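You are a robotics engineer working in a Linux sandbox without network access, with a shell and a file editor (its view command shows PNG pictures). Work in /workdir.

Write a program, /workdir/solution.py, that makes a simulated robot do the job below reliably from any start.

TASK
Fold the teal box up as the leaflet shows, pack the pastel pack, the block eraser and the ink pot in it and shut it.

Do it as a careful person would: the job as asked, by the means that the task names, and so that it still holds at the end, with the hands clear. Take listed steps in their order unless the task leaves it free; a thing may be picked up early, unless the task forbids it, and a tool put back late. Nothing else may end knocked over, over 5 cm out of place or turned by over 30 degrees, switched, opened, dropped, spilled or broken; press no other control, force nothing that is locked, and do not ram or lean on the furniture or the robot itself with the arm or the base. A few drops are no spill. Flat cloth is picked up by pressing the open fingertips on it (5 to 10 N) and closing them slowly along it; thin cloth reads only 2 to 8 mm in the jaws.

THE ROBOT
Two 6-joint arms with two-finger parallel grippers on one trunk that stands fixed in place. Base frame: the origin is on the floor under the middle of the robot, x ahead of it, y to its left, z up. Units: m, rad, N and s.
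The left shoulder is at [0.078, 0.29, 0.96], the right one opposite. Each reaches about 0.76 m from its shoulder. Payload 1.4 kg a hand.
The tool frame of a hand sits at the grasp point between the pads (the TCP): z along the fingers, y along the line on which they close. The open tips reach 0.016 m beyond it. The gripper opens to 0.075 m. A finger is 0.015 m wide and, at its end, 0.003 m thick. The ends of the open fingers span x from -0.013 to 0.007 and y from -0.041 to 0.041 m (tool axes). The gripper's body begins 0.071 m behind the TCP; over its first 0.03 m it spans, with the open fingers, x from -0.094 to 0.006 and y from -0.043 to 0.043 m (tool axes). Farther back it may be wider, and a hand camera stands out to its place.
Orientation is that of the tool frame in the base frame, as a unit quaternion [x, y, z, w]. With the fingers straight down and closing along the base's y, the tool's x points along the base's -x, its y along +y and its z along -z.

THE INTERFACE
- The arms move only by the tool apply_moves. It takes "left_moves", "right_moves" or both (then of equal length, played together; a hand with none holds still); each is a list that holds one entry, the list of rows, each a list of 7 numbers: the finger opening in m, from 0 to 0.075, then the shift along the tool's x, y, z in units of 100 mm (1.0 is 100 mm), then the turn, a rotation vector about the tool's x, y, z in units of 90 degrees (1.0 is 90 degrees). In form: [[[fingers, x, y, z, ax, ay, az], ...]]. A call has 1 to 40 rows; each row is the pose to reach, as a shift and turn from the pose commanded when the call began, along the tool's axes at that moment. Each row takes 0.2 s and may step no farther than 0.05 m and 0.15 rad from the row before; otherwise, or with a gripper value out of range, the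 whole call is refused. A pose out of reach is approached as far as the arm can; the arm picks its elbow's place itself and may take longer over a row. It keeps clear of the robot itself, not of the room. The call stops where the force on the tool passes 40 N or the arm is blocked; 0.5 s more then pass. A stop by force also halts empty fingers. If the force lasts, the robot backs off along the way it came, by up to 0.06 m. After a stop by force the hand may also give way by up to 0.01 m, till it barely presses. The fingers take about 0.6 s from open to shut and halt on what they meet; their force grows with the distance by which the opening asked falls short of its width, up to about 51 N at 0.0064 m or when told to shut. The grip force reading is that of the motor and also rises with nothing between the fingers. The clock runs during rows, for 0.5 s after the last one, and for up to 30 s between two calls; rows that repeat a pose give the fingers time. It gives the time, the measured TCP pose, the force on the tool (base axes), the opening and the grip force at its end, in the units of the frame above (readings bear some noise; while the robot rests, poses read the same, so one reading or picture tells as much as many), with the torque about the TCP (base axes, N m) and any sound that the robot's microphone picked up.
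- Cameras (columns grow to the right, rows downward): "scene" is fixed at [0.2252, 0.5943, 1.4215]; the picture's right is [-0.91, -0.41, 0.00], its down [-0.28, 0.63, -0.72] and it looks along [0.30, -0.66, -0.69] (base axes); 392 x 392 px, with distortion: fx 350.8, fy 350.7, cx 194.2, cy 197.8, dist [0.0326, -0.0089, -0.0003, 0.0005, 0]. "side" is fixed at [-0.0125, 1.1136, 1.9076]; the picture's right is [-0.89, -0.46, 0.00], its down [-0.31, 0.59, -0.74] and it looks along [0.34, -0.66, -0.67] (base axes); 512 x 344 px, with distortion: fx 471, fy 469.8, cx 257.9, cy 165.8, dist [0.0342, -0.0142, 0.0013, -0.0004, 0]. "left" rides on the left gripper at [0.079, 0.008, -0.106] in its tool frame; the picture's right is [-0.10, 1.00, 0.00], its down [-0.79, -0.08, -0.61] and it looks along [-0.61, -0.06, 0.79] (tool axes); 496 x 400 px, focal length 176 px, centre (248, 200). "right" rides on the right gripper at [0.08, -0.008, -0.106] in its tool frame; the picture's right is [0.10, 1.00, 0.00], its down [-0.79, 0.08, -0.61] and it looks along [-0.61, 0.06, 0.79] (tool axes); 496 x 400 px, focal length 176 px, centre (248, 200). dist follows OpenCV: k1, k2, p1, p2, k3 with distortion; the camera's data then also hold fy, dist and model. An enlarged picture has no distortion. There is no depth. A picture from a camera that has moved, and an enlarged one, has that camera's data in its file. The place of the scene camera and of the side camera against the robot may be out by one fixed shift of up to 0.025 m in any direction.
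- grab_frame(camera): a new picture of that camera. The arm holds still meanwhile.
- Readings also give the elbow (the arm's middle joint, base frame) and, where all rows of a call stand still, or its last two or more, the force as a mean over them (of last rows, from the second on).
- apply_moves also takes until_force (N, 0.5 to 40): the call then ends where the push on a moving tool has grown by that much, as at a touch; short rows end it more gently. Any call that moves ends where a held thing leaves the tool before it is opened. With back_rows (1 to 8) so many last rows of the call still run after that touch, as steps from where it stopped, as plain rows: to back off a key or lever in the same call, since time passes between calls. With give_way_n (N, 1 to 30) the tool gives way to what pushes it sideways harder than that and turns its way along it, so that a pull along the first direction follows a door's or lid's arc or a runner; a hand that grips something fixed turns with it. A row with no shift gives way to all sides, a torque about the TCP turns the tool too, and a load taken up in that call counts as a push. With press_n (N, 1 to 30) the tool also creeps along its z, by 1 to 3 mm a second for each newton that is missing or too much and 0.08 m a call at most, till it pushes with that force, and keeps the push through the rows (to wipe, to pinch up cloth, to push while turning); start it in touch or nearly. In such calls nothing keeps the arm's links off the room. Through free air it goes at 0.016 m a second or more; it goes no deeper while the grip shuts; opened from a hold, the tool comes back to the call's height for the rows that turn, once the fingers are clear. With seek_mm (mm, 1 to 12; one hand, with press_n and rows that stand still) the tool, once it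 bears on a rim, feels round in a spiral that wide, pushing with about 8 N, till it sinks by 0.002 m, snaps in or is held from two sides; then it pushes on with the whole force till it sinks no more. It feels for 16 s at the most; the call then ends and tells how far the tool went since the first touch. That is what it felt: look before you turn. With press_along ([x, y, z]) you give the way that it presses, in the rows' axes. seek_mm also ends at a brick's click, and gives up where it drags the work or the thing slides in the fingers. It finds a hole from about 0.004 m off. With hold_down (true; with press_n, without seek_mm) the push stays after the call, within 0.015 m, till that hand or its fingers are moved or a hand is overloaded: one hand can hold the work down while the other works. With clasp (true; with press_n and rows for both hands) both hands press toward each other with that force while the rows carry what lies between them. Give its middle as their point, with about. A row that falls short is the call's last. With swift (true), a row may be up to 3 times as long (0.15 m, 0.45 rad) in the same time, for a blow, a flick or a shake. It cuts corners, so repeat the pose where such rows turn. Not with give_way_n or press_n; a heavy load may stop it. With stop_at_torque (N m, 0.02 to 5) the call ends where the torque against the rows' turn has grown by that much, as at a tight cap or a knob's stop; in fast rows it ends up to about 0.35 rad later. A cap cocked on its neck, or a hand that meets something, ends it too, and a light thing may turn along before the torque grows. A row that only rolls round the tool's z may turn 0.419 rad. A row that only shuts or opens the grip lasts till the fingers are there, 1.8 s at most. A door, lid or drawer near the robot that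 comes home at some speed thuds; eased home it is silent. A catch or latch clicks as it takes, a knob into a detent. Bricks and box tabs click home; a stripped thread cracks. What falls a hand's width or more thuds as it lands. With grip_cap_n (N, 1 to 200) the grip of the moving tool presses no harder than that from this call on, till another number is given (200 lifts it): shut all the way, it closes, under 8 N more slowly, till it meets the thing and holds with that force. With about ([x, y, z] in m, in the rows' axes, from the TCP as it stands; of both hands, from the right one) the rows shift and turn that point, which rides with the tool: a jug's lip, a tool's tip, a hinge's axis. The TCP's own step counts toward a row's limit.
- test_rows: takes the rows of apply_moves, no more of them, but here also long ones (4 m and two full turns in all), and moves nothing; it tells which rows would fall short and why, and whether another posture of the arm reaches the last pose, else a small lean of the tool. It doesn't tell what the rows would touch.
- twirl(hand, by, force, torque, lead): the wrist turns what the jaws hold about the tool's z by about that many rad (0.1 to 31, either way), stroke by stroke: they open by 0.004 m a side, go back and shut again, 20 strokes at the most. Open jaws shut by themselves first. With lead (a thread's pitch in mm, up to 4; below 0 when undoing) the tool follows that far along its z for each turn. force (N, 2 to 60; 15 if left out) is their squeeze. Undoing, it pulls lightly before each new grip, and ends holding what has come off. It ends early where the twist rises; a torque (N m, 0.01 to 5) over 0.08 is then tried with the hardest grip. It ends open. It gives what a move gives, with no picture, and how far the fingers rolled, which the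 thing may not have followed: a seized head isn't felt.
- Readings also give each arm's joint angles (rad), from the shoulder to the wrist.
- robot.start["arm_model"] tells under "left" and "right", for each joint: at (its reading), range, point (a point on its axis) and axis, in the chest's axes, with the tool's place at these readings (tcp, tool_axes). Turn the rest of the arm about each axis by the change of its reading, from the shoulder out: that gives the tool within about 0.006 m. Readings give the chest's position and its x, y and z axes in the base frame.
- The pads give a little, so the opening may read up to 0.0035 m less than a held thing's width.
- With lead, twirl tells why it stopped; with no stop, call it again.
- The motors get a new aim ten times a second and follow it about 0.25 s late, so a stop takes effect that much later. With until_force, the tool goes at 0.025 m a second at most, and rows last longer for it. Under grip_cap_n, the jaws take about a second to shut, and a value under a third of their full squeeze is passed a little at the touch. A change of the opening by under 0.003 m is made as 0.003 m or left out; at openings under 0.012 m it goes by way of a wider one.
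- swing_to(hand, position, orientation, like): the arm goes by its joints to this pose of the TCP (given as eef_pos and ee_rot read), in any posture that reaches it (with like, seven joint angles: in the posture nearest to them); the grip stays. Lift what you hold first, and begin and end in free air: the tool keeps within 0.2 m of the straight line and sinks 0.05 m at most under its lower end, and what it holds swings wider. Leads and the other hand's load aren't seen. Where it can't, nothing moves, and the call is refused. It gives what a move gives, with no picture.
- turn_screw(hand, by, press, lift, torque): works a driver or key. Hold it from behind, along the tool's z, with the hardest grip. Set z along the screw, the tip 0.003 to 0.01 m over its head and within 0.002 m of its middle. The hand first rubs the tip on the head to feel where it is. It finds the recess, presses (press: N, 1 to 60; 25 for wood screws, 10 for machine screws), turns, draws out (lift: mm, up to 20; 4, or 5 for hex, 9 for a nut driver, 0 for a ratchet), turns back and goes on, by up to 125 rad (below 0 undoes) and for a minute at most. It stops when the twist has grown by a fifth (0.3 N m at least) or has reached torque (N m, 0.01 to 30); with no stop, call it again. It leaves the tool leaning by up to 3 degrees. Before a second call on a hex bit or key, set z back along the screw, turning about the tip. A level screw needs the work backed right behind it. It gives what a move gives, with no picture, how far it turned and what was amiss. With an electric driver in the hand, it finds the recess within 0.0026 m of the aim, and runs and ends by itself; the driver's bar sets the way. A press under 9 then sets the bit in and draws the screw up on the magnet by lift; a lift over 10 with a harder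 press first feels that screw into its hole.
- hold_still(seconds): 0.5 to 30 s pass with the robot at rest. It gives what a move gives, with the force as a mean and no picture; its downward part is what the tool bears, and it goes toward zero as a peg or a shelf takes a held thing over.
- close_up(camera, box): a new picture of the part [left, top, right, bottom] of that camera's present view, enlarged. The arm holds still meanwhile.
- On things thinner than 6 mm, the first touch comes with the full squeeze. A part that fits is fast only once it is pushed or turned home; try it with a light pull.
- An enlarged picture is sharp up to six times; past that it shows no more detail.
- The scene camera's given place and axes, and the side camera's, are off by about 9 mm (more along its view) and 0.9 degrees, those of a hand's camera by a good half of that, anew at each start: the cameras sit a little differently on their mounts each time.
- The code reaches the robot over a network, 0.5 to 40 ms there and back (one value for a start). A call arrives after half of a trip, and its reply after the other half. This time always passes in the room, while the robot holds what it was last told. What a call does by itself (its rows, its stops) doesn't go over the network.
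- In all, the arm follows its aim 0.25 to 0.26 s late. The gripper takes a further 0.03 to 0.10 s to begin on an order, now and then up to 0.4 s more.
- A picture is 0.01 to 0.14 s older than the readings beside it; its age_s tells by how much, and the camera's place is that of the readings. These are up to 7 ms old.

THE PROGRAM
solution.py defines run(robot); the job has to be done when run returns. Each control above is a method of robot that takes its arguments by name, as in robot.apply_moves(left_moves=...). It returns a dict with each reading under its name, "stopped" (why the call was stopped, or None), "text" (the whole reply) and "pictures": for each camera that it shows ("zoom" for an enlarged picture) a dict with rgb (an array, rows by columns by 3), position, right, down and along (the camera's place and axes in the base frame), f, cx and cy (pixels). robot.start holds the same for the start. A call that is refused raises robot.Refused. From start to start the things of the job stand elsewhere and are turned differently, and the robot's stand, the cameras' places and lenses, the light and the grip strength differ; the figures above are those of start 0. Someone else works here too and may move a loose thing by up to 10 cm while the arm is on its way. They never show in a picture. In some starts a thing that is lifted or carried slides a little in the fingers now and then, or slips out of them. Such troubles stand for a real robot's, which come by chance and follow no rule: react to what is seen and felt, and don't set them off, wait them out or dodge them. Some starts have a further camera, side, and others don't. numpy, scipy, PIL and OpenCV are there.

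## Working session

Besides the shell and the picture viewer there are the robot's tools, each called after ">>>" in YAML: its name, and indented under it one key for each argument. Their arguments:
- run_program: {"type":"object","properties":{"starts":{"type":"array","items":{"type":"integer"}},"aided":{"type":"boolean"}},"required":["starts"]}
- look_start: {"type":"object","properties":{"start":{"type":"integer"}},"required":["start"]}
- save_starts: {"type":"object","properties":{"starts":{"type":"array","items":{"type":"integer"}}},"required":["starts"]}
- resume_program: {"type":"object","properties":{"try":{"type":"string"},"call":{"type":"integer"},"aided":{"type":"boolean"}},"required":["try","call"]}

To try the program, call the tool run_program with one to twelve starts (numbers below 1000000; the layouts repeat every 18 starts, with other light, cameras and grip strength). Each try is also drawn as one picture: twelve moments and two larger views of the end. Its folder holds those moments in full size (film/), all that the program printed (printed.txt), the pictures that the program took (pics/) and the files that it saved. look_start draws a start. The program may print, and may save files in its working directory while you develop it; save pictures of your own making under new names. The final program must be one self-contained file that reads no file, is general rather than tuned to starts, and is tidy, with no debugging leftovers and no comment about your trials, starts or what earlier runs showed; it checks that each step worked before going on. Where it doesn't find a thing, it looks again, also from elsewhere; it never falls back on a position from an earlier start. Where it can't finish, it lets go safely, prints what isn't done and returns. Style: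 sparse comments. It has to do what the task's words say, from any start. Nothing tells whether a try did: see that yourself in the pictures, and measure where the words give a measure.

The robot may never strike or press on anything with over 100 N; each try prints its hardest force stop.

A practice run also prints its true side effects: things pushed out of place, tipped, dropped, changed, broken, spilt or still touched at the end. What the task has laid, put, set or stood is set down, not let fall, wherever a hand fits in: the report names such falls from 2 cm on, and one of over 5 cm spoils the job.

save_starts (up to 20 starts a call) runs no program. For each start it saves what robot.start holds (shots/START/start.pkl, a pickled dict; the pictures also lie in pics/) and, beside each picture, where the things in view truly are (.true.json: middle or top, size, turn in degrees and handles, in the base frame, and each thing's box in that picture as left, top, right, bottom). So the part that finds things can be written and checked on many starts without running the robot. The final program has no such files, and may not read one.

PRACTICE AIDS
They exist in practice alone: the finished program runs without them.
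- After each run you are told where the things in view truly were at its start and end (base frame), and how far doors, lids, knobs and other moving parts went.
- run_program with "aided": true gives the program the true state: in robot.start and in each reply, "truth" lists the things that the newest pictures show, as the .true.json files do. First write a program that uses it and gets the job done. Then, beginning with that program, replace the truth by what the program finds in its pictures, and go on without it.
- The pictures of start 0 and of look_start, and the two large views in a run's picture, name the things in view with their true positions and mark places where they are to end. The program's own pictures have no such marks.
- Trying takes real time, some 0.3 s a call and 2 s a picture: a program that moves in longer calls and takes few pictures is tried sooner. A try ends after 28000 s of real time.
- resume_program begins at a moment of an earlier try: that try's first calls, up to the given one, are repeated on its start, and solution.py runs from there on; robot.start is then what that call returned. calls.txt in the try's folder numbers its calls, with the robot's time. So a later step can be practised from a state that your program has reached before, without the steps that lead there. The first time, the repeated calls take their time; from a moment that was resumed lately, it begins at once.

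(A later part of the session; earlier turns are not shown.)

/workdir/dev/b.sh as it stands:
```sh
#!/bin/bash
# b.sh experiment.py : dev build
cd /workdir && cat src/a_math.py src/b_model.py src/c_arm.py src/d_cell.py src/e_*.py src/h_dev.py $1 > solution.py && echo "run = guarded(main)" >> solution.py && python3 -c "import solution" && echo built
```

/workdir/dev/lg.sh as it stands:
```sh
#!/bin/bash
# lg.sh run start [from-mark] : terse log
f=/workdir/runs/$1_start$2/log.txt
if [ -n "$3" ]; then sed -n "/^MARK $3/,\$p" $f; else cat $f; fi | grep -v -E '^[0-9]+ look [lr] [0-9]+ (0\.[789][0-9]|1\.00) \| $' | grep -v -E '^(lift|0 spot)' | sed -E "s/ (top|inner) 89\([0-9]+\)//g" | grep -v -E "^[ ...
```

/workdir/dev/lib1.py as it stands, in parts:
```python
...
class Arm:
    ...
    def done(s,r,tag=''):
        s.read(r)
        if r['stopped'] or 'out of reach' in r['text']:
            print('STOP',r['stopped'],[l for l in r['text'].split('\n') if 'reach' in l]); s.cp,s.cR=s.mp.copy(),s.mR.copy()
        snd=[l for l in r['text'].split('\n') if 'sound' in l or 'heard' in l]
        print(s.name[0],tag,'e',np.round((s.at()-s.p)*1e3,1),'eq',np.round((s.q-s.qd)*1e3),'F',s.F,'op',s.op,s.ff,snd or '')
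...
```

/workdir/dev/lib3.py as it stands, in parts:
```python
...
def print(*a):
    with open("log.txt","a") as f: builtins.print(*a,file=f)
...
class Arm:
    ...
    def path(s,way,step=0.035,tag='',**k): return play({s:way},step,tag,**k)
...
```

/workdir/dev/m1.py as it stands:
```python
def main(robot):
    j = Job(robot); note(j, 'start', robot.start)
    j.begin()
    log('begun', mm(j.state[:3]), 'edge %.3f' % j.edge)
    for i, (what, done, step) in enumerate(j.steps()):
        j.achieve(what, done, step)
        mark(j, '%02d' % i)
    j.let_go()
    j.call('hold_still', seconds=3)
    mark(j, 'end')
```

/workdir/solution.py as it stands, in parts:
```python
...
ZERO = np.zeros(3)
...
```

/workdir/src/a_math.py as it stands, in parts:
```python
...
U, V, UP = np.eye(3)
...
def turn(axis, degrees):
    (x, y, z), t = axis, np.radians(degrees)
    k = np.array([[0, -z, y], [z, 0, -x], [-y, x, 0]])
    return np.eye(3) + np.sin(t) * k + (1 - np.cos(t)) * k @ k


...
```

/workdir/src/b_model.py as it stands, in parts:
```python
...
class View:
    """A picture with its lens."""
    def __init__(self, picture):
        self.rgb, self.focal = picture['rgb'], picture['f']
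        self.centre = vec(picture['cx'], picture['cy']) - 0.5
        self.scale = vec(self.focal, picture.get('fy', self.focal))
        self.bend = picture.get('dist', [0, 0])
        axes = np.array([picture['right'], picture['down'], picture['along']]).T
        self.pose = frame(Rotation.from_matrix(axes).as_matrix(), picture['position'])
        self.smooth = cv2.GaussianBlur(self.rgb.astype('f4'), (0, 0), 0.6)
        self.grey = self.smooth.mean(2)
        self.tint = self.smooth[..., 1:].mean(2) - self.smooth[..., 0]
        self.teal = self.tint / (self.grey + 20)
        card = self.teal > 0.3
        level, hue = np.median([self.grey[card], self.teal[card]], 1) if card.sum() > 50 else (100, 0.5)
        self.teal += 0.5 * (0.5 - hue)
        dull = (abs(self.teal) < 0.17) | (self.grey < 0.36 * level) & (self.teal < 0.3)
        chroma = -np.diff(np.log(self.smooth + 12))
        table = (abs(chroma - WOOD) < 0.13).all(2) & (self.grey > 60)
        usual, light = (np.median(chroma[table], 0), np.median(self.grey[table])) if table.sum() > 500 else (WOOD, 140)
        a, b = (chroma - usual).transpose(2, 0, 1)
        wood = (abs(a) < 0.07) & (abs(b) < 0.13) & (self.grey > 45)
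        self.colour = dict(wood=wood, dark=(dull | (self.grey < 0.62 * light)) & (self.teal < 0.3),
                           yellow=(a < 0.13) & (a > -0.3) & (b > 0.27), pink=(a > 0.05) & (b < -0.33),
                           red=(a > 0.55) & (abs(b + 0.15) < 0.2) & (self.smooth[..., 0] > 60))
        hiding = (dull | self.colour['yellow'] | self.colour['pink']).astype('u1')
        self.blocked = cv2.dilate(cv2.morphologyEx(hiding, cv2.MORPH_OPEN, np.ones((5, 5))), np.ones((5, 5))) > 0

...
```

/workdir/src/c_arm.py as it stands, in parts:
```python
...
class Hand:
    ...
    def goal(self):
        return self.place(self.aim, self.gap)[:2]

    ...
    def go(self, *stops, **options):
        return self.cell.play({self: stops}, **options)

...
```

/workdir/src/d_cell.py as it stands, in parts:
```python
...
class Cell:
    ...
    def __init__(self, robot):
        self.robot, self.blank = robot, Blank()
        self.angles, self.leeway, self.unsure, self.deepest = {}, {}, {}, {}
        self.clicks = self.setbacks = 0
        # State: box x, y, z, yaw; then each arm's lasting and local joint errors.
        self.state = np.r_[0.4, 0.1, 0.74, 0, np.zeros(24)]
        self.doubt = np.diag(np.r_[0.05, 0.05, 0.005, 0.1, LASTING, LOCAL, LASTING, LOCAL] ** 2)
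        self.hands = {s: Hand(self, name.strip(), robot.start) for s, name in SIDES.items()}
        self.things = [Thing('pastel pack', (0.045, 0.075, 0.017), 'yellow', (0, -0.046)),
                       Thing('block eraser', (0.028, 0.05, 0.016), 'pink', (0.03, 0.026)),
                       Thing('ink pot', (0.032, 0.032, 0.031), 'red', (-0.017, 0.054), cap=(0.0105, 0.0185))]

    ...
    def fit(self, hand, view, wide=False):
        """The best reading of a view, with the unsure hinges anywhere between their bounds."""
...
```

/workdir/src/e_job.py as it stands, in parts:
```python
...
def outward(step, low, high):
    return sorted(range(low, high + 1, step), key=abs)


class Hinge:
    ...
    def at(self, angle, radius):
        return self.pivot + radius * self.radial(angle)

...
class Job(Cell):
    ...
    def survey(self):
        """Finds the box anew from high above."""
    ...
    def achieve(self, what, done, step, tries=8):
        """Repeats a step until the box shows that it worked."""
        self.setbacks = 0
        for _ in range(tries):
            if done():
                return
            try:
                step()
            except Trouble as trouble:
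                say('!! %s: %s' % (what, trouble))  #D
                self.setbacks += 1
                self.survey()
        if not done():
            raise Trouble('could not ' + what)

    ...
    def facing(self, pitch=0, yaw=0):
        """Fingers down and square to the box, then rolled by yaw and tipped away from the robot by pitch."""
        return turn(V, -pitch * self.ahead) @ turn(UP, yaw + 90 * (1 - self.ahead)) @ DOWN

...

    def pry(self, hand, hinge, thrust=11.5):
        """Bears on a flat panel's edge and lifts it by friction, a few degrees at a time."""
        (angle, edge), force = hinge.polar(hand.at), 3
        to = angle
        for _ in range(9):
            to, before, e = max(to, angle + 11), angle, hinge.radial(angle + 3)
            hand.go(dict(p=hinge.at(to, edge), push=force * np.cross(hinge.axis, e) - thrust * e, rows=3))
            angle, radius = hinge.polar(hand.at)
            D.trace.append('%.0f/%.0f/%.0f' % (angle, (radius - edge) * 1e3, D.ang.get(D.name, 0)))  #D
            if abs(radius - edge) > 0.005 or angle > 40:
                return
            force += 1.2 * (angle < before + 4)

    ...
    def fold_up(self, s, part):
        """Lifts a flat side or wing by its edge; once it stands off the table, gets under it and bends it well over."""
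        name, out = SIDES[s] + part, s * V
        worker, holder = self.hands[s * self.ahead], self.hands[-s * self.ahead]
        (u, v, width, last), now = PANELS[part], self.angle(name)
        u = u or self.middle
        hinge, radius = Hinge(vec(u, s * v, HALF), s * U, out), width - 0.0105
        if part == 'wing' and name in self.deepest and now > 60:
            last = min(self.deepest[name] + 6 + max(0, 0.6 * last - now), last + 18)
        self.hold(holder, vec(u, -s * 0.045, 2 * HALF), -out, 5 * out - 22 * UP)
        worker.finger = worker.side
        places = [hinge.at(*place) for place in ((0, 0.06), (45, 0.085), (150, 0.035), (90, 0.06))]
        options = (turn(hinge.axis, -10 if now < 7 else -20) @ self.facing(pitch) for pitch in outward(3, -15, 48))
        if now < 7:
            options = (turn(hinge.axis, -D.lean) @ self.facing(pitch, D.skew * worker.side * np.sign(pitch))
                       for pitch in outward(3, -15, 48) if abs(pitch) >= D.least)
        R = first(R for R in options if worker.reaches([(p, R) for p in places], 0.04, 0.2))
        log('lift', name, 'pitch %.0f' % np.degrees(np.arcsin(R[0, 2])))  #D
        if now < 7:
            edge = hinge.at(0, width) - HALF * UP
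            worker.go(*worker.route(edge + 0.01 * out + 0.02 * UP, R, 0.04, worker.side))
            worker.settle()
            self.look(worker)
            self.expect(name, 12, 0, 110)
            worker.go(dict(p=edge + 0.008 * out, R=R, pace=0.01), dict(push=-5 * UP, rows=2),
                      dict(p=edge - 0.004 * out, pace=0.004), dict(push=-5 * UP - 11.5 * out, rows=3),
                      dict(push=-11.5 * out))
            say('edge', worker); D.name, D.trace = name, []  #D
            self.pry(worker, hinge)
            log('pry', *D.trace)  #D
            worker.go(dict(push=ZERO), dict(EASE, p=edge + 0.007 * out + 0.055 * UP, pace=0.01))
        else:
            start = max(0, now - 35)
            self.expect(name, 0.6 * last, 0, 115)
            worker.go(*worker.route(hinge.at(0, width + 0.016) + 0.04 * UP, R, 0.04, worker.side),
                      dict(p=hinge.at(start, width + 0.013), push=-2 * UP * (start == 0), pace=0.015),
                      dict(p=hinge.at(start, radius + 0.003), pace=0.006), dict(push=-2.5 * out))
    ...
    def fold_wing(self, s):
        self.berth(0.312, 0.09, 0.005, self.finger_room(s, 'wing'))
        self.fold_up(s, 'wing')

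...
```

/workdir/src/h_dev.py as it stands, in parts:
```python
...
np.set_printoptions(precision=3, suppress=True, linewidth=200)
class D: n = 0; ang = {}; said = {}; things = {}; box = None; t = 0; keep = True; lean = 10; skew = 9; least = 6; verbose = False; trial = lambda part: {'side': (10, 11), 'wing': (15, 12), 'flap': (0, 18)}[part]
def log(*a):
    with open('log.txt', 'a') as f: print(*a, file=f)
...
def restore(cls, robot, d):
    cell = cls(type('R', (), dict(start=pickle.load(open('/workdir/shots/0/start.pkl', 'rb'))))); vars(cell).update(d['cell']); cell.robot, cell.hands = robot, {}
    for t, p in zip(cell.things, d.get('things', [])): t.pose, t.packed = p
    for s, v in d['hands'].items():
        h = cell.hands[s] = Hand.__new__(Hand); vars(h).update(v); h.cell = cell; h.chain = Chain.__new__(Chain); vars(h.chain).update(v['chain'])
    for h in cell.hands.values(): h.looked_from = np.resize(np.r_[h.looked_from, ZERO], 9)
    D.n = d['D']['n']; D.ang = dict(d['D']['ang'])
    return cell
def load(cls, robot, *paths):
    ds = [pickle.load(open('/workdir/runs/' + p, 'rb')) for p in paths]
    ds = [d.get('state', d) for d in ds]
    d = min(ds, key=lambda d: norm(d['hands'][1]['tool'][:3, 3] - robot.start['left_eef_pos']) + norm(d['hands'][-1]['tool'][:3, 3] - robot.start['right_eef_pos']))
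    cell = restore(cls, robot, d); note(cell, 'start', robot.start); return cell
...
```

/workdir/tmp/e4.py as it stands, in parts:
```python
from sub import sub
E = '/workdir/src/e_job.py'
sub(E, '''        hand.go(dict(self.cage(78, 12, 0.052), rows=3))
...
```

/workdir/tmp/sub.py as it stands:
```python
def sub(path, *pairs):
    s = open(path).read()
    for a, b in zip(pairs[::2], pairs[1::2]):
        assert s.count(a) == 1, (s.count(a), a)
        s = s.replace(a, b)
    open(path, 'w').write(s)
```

```bash
cd /workdir && python3 - <<'EOF'
import sys; sys.path.insert(0,'tmp')
from sub import sub
sub('src/e_job.py', "    def pry(self, hand, hinge, thrust=11.5):", "    def pry(self, hand, hinge, thrust):",
"        to = angle\n", "        to, R = angle, hand.goal[1]\n",
"hand.go(dict(p=hinge.at(to, edge), push=", "hand.go(dict(p=hinge.at(to, edge), R=turn(hinge.axis, D.follow * min(max(angle + 5, 0), 20)) @ R, push=",
"-out, 5 * out - 22 * UP)", "-out, (D.thrust - 6.5) * out - 22 * UP)",
"dict(push=-5 * UP - 11.5 * out, rows=3),\n                      dict(push=-11.5 * out))", "dict(push=-5 * UP - D.thrust * out, rows=3),\n                      dict(push=-D.thrust * out))",
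"self.pry(worker, hinge)", "self.pry(worker, hinge, D.thrust)")
sub('src/h_dev.py', "lean = 10;", "lean = 10; thrust = 11.5; follow = 0;")
EOF
cat > dev/x11.py <<'EOF'
def main(robot):
    j = load(Job, robot, *['059_start%d/state_08.pkl' % s for s in (1, 2, 5, 11)])
    for D.skew, D.lean, D.thrust, D.follow in [(5, 10, 8, 0), (5, 10, 16, 0), (5, 10, 16, 0), (5, 3, 11.5, 0), (5, 3, 11.5, 0), (5, 8, 11.5, 1), (5, 8, 11.5, 1)]:
        log('skew', D.skew, D.lean, D.thrust, D.follow)
        try: j.fold_wing(-1)
        except Trouble as e: log('!!', e); j.survey()
        if D.ang['right wing'] > 5: break
EOF
dev/b.sh dev/x11.py
```

```text
built
```

>>> resume_program:
  try: "059_start1"
  call: 251
  aided: true

```text
start 1: the program ran to its end; ended at 590 s after 42 calls; force stops 0; side effects: kit box lid is still touched; picture: runs/062_start1/film.png
truly, at the start (base frame, m): teal box middle [0.458, 0.07, 0.741], turned -98.0 degrees; pastel pack middle [0.592, -0.158, 0.748], turned 8.0 degrees; teal box inside top [0.459, 0.07, 0.743], turned -98.0 degrees; block eraser middle [0.444, -0.137, 0.748], turned -69.0 degrees; ink pot middle [0.689, -0.136, 0.755], turned -34.0 degrees; teal box inner wall middle [0.324, 0.088, 0.741], turned to 0.0 degrees (shut 90.0, open 0.0); teal box wall top middle [0.348, 0.085, 0.741], turned to -0.0 degrees (shut 90.0, open 0.0); teal box front wall middle [0.373, 0.081, 0.741], turned to -0.0 degrees (shut 90.0, open 0.0); teal box left front ear middle [0.387, 0.204, 0.741], turned to -0.0 degrees (shut 90.0, open 0.0); teal box right front ear middle [0.354, -0.04, 0.741], turned to -0.0 degrees (shut 90.0, open 0.0); teal box right side middle [0.441, -0.052, 0.741], turned to 0.0 degrees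 (shut 90.0, open 0.0); teal box left side middle [0.474, 0.192, 0.741], turned to 0.0 degrees (shut 90.0, open 0.0); teal box right back ear middle [0.526, -0.063, 0.741], turned to 0.0 degrees (shut 90.0, open 0.0); teal box back wall middle [0.543, 0.059, 0.741], turned to -0.0 degrees (shut 90.0, open 0.0); teal box left back ear middle [0.558, 0.181, 0.741], turned to 0.0 degrees (shut 90.0, open 0.0); teal box right lid wing middle [0.61, -0.064, 0.741], turned to 0.0 degrees (shut 90.0, open 0.0)
truly, at the end (base frame, m): teal box middle [0.315, 0.097, 0.742], turned -88.0 degrees; pastel pack middle [0.592, -0.158, 0.748], turned 8.0 degrees; block eraser middle [0.444, -0.137, 0.748], turned -69.0 degrees; ink pot middle [0.689, -0.136, 0.755], turned -34.0 degrees; teal box left lid wing middle [0.48, 0.2, 0.757], turned to 87.2 degrees (shut 90.0, open 0.0); teal box lid middle [0.481, 0.102, 0.741], turned to 0.0 degrees (shut 90.0, open 0.0); teal box right lid wing middle [0.487, -0.01, 0.744], turned to 10.4 degrees (shut 90.0, open 0.0); teal box back wall middle [0.4, 0.1, 0.741], turned to -0.0 degrees (shut 90.0, open 0.0); teal box lid flap middle [0.557, 0.105, 0.741], turned to 0.1 degrees (shut 90.0, open 0.0); teal box left back ear middle [0.374, 0.177, 0.763], turned to 86.7 degrees (shut 90.0, open 0.0); teal box right back ear middle [0.381, 0.022, 0.763], turned to 82.6 degrees (shut 90.0, open 0.0); teal box right side middle [0.318, -0.005, 0.763], turned to 89.1 degrees (shut 90.0, open 0.0); teal box left side middle [0.311, 0.199, 0.763], turned to 89.2 degrees (shut 90.0, open 0.0); folded red t-shirt middle [0.495, 0.37, 0.771], turned -89.0 degrees; teal box inner wall middle [0.257, 0.095, 0.764], turned to 91.1 degrees (shut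 90.0, open 0.0); folded red t-shirt middle [0.505, 0.374, 0.75], turned -91.0 degrees
truly, parts that move: teal box inner wall turns from 90 (shut) to 0 (open) degrees: 0 at the start, 0 to 91.1 on the way, 91.1 at the end; teal box wall top turns from 90 (shut) to 0 (open) degrees: -0 at the start, -0 to 88 on the way, 87.9 at the end; teal box front wall turns from 90 (shut) to 0 (open) degrees: -0 at the start, -0 to 89.3 on the way, 89.3 at the end; teal box left front ear turns from 90 (shut) to 0 (open) degrees: -0 at the start, -0 to -0 on the way, -0 at the end; teal box right front ear turns from 90 (shut) to 0 (open) degrees: -0 at the start, -0 to -0 on the way, -0 at the end; teal box right side turns from 90 (shut) to 0 (open) degrees: 0 at the start, 0 to 89.1 on the way, 89.1 at the end; teal box left side turns from 90 (shut) to 0 (open) degrees: 0 at the start, 0 to 89.2 on the way, 89.2 at the end; teal box right back ear turns from 90 (shut) to 0 (open) degrees: 0 at the start, 0 to 82.6 on the way, 82.6 at the end
```

```bash
cd /workdir; grep -E "^(skew|pry|!!|[0-9]+ edge)" runs/062_start1/log.txt | cut -c1-160
```

```text
skew 5 10 8 0
261 edge r@161,-126,-2 e-1,2,-2 f1,8,1 g41 | 
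!! a move was cut short
skew 5 10 16 0
284 edge r@161,-122,0 e-1,5,0 f0,15,0 g41 | 
pry 9/-0/8 18/-0/13 17/-0/13 22/-0/16 25/0/19 28/-0/21 41/1/30
```

```bash
cd /workdir; W=150 dev/lg.sh 059 4 03 | sed -n 2,22p; echo; W=150 dev/lg.sh 059 9 00 | sed -n 2,14p; echo; W=150 dev/lg.sh 059 5 13 | sed -n 2,44p
```

```text
plan right front ear 20,150 (80, -1, 0)
93 !! fold in the right front ear: the box is not seen where it should be  | 
berth 373,110 0.0 gain 0.021
107 carried l@14,97,25 e0,1,-2 f0,0,0 g2 | box 0.376 0.098 -1 t0
113 hold l@-12,48,-1 e-2,3,-4 f0,0,-19 g0 | 
plan right front ear 20,150 (80, -1, 0)
116 !! fold in the right front ear: the box is not seen where it should be  | 
berth 355,110 0.0 gain 0.026
130 carried l@-16,104,27 e1,0,0 f0,0,0 g2 | box 0.359 0.097 -1 t0 LS 76
136 hold l@-11,48,0 e-1,3,-3 f0,0,-19 g0 | 
plan right front ear 40,150 (80, -1, -12)
141 rolled r@-40,-91,24 e-5,0,0 f1,0,-1 g5 | RFE 143 RS 82
145 look r 177 0.86 | box 0.359 0.096 0 t0 RFE 85 RS 77
MARK 04 145 t314 {'RFE': 85, 'RS': 77, 'LS': 76, 'RBE': 88}
152 hold r@-12,-50,-2 e-2,-5,-5 f0,0,-18 g0 | 
plan left back ear 0,125 (80, -1, 0)
157 rolled l@46,80,27 e2,-1,0 f0,0,0 g5 | LS 78 LBE 121
161 look l 284 0.92 | LS 75 LBE 64
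plan left back ear 85,150 (80, 1, 0)
164 look l 142 0.89 | box 0.359 0.096 -1 t0
166 rolled l@29,90,26 e0,2,-1 f0,0,0 g5 | LS 73 LBE 147

berth 360,100 0.0 gain 0.186
36 carried l@-16,213,26 e0,-1,-2 f0,0,1 g2 | box 0.379 0.097 0 t0
38 look l 201 0.89 LS 85(80) | 
41 look l 190 0.86 LS 87(80) | 
42 hold l@-3,44,-4 e-3,-1,-7 f0,-3,-18 g0 | 
45 look r 155 0.82 LS 87(80) | 
46 edge r@-1,-139,1 e-1,2,1 f0,11,0 g40 | 
pry 8/-0/6 9/-1/6 12/-0/8 15/-0/11 19/-1/14 22/-1/16 31/-0/25 113/15/44
56 look l 166 0.90 LS 88(80) RS 33(36) | RS 36
64 over r@-1,-78,24 e-1,1,-2 f-1,5,-1 g40 | RS 134
67 look l 147 0.82 LS 88(80) RS 55(80) | RFE -1 RS 80 RBE -1
68 look r 101 0.50 LS 88(80) | 
68 !! fold up the right side: the box is not seen where it should be  | 

plan ink pot 3 32 26/45 26/45
482 look r 16 0.38 | 
482 spot r pot 0.78 296,-151,19 err -1,3,2
plan ink pot 3 32 26/42 26/42
488 took r@297,-151,13 e1,1,-3 f0,0,0 g34 | 
489 put r@68,-256,13 e12,3,-3 f-1,0,1 g34 | 
493 look r 182 0.65 | 
493 spot r pot 0.84 68,-256,25 err 3,3,-1
plan ink pot 6 32 25/28 -255/28
496 look r 105 0.62 | 
496 spot r pot 0.88 68,-257,26 err 2,2,0
plan ink pot 6 32 26/28 -255/28
501 took r@67,-258,2 e-1,-1,0 f1,0,-2 g34 | 
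502 over r@-13,59,65 e4,5,2 f0,-1,0 g34 | 
508 put r@-19,51,5 e-2,-3,0 f0,0,-1 g34 | 
512 spot r pot 0.00 
514 look r 208 0.67 flap 60(64) | 
514 spot r pot 0.64 -14,56,5 err 6,7,-9
plan ink pot 6 32 -265/24 90/24
518 spot r pot 0.21 13,-63,76 err 32,-111,-28
520 look r 220 0.70 flap 60(64) | 
520 spot r pot 0.66 -15,54,11 err 4,6,-3
plan ink pot 6 32 -259/28 90/28
525 look r 47 0.78 flap 60(64) | 
525 spot r pot 0.23 13,-64,45 err 33,-112,31
527 look r 218 0.69 LW 91(89) flap 58(64) | 
527 spot r pot 0.62 -12,55,7 err 7,7,-7
plan ink pot 6 32 -263/28 90/28
530 look r 51 0.73 flap 60(64) | 
530 spot r pot 0.36 3,-64,-6 err 22,-113,-20
532 look r 210 0.68 LW 91(89) lid 2(-0) flap 59(64) | 
532 spot r pot 0.66 -12,56,5 err 7,8,-9
plan ink pot 6 32 -265/24 90/24
536 look r 59 0.80 flap 60(64) | 
536 spot r pot 0.27 11,-64,99 err 30,-112,-5
536 !! pack the things: the ink pot was not reached  | 
540 look l 180 0.74 LBE 91(86) RW 99(96) lid 3(-0) | 
MARK 14 541 t1047 {'LS': 90, 'LFE': 90, 'front': 89, 'LBE': 86, 'top': 88, 'back': 40, 'inner': 91, 'LW': 89, 'RS': 90, 'RFE': 90, 'RBE': 86, 'RW': 96
berth 365,100 0.0 gain 0.023
545 look l 126 0.79 LBE 91(86) RW 99(96) | 
548 carried l@2,63,28 e0,2,-1 f1,-1,1 g2 | box 0.353 0.110 1 t0
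550 look l 123 0.80 LBE 91(86) RW 99(96) | 
557 look r 148 0.78 RW 99(96) | 
```

```bash
cd /workdir && grep -E "^(93|116) " runs/059_start4/log.txt | cut -c1-150; python3 -c "
import cv2, numpy as np
ims=[cv2.imread('runs/059_start%d/fit_%03d.jpg'%n) for n in ((4,93),(9,68))]
cv2.imwrite('tmp/v.png', cv2.resize(np.hstack(ims),None,fx=0.75,fy=0.75,interpolation=cv2.INTER_AREA))"; cat runs/059_start*/log.txt | grep -E "^[0-9]+ look" | awk '{b=int($5*20)/20; n[b]++} END{for(k in n) print k, n[k]}' | sort -n | tr '\n' ';'
```

```text
93 look r 18 0.82 | 
93 !! fold in the right front ear: the box is not seen where it should be  | 
116 look r 26 1.00 | 
116 !! fold in the right front ear: the box is not seen where it should be  | 
0 1;0.35 2;0.4 1;0.45 4;0.5 9;0.55 9;0.6 22;0.65 45;0.7 69;0.75 108;0.8 205;0.85 215;0.9 177;0.95 24;1 1;
```

View /workdir/tmp/v.png

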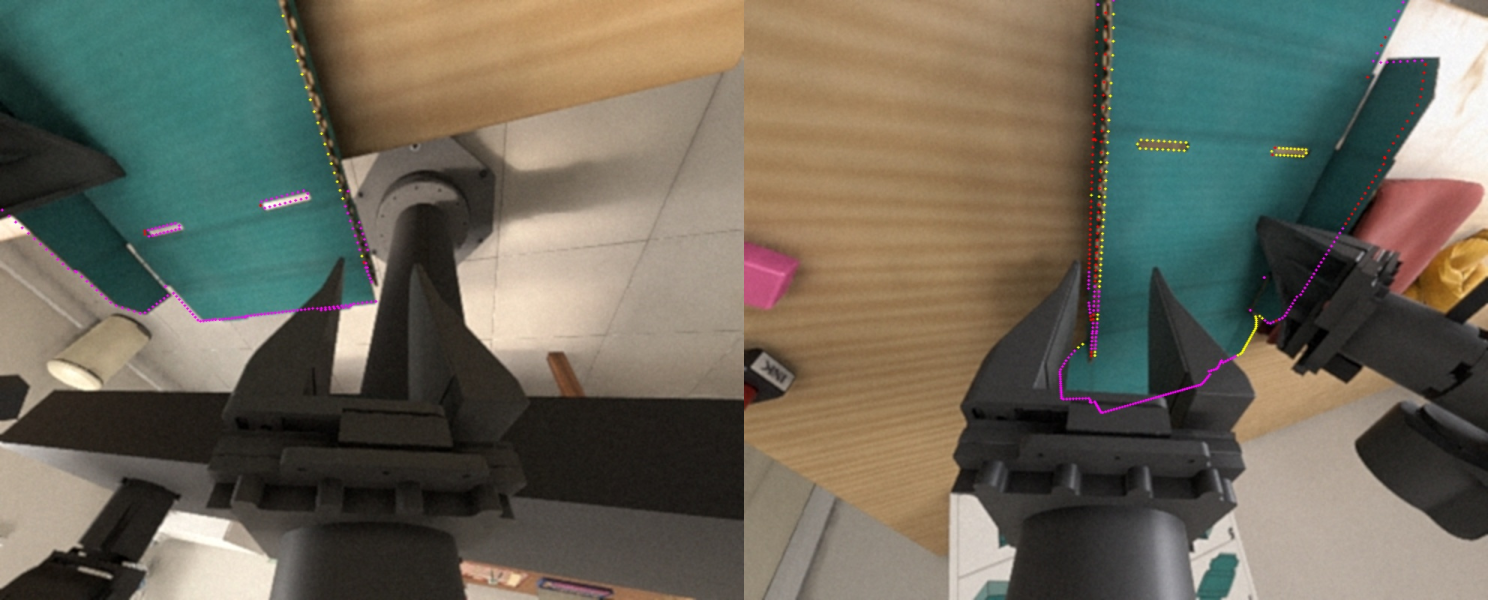

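```bash
cd /workdir && python3 - <<'EOF'
import sys; sys.path.insert(0,'tmp')
from sub import sub
sub('src/b_model.py', "hiding = (dull | self.colour['yellow']", "hiding = (dull & (self.grey < D.bright * light) | self.colour['yellow']")
sub('src/h_dev.py', "lean = 10; thrust = 11.5; follow = 0; skew = 9; least = 6;", "bright = 0.85;")
sub('src/e_job.py', """        if now < 7:
            options = (turn(hinge.axis, -D.lean) @ self.facing(pitch, D.skew * worker.side * np.sign(pitch))
                       for pitch in outward(3, -15, 48) if abs(pitch) >= D.least)
""", "",
"""        options = (turn(hinge.axis, -10 if now < 7 else -20) @ self.facing(pitch) for pitch in outward(3, -15, 48))
""", """        options = (turn(hinge.axis, -10 if now < 7 else -20) @ self.facing(pitch, worker.side * np.clip(pitch, -5, 5))
                   for pitch in outward(3, -15, 48))
""",
"        to, R = angle, hand.goal[1]\n        for _ in range(9):", "        to = angle\n        for _ in range(12):",
"R=turn(hinge.axis, D.follow * min(max(angle + 5, 0), 20)) @ R, ", "",
"or angle > 40:", "or angle > 42:",
"-out, (D.thrust - 6.5) * out - 22 * UP)", "-out, (thrust - 6.5) * out - 21 * UP)",
"dict(push=-5 * UP - D.thrust * out, rows=3),\n                      dict(push=-D.thrust * out))", "dict(push=-5 * UP - thrust * out, rows=3),\n                      dict(push=-thrust * out))",
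"self.pry(worker, hinge, D.thrust)", "self.pry(worker, hinge, thrust)",
"        if part == 'wing' and name in self.deepest", "        thrust = 11.5 if now >= 7 else 15.5 + self.attempt % 4\n        if part == 'wing' and name in self.deepest",
"        for _ in range(tries):\n            if done():", "        for self.attempt in range(tries):\n            if done():")
sub('src/d_cell.py', "self.clicks = self.setbacks = 0", "self.clicks = self.setbacks = self.attempt = 0")
EOF
dev/b.sh dev/m1.py; cd tmp; cat > ev.py <<'EOF'
import sys, glob, pickle, time
sys.path.insert(0, '/workdir')
import solution as S
from solution import *
from multiprocessing import Pool
cv2.setNumThreads(1)
def view_of(d):
    return View(dict(rgb=d['rgb'], f=d['f'], cx=d['c'][0] + 0.5, cy=d['c'][1] + 0.5, right=U, down=V, along=UP, position=ZERO))
def one(a):
    f, bright = a
    D.bright = bright
    d = pickle.load(open(f, 'rb')); j = restore(Job, None, d['state']); h = j.hands[d['hand']]
    un = dict(j.unsure); fit = j.fit(h, view_of(d))
    err = {k: fit['angles'][k] - d['truth'][k] for k in fit['free'] if k in d['truth'] and k not in ('top', 'inner')}
    return f, fit['hits'], fit['share'], {k: e for k, e in err.items() if k in un}, {k: e for k, e in err.items() if k not in un}, fit['x']
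if __name__ == '__main__':
    files = sorted(glob.glob('/workdir/runs/059_start*/look_*.pkl'))[::int(sys.argv[1])]
    out = {}
    for bright in eval(sys.argv[2]):
        with Pool(2) as p: r = out[bright] = p.map(one, [(f, bright) for f in files])
        hits, share = np.array([x[1] for x in r]), np.array([x[2] for x in r])
        e1 = np.abs([e for x in r for e in x[3].values()]); e2 = np.abs([e for x in r for e in x[4].values()])
        print(bright, len(r), 'hits', np.percentile(hits, (2, 10, 50)), 'share', np.percentile(share, (2, 10, 50)), 'unsure', np.percentile(e1, (50, 90, 97)), 'known', np.percentile(e2, (50, 90, 97)), flush=True)
    pickle.dump(out, open('ev.pkl', 'wb'))
EOF
ls ../runs/059_start*/look_*.pkl | wc -l; time OMP_NUM_THREADS=1 OPENBLAS_NUM_THREADS=1 python3 ev.py 2 "(9, 0.95, 0.8)"
```

```text
built
759
9 380 hits [ 88.58 103.9  159.  ] share [0.658 0.726 0.84 ] unsure [ 1.35   9.105 28.728] known [0.871 2.676 4.257]
0.95 380 hits [ 95.16 107.9  176.  ] share [0.659 0.739 0.839] unsure [ 1.527  5.936 30.385] known [0.883 2.74  4.336]
Still running in the background as job /tmp/bash_jobs.1000/c9cbef65c888 (pid 12712).
```

```bash
cd /workdir && ls && wc -l src/*.py && cat /tmp/bash_jobs.1000/c9cbef65c888/stdout | tail -20; cat dev/b.sh dev/m1.py dev/x9.py dev/lg.sh tmp/sub.py
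```

```text
dev
pics
runs
shots
solution.py
src
start0
tmp
   69 src/a_math.py
  255 src/b_model.py
  304 src/c_arm.py
  282 src/d_cell.py
  824 src/e_job.py
   79 src/h_dev.py
 1813 total
built
759
9 380 hits [ 88.58 103.9  159.  ] share [0.658 0.726 0.84 ] unsure [ 1.35   9.105 28.728] known [0.871 2.676 4.257]
0.95 380 hits [ 95.16 107.9  176.  ] share [0.659 0.739 0.839] unsure [ 1.527  5.936 30.385] known [0.883 2.74  4.336]
#!/bin/bash
# b.sh experiment.py : dev build
cd /workdir && cat src/a_math.py src/b_model.py src/c_arm.py src/d_cell.py src/e_*.py src/h_dev.py $1 > solution.py && echo "run = guarded(main)" >> solution.py && python3 -c "import solution" && echo built
def main(robot):
    j = Job(robot); note(j, 'start', robot.start)
    j.begin()
    log('begun', mm(j.state[:3]), 'edge %.3f' % j.edge)
    for i, (what, done, step) in enumerate(j.steps()):
        j.achieve(what, done, step)
        mark(j, '%02d' % i)
    j.let_go()
    j.call('hold_still', seconds=3)
    mark(j, 'end')
STATES = ['055_start0/state_12.pkl', '055_start7/state_12.pkl', '055_start15/state_12.pkl', '055_start8/state_01.pkl']
def main(robot):
    j = load(Job, robot, *STATES)
    reversed_ = j.ahead < 0
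    for i, (what, done, step) in enumerate(j.steps()):
        if 'pack' in what: continue
        j.achieve(what, done, step, tries=2 if 'shut' not in what else 1)
        mark(j, '%02d' % i)
        if reversed_ and 'turn' in what: return
    j.let_go()
    j.call('hold_still', seconds=20)
    mark(j, 'end')
#!/bin/bash
# lg.sh run start [from-mark] : terse log
f=/workdir/runs/$1_start$2/log.txt
if [ -n "$3" ]; then sed -n "/^MARK $3/,\$p" $f; else cat $f; fi | grep -v -E '^[0-9]+ look [lr] [0-9]+ (0\.[789][0-9]|1\.00) \| $' | grep -v -E '^(lift|0 spot)' | sed -E "s/ (top|inner) 89\([0-9]+\)//g" | grep -v -E "^[0-9]+ look [lr] [0-9]+ (0\.[789][0-9]|1\.00)( [LR]BE [0-9]+\([0-9]+\))* \| $" | cut -c1-${W:-190}
def sub(path, *pairs):
    s = open(path).read()
    for a, b in zip(pairs[::2], pairs[1::2]):
        assert s.count(a) == 1, (s.count(a), a)
        s = s.replace(a, b)
    open(path, 'w').write(s)
```

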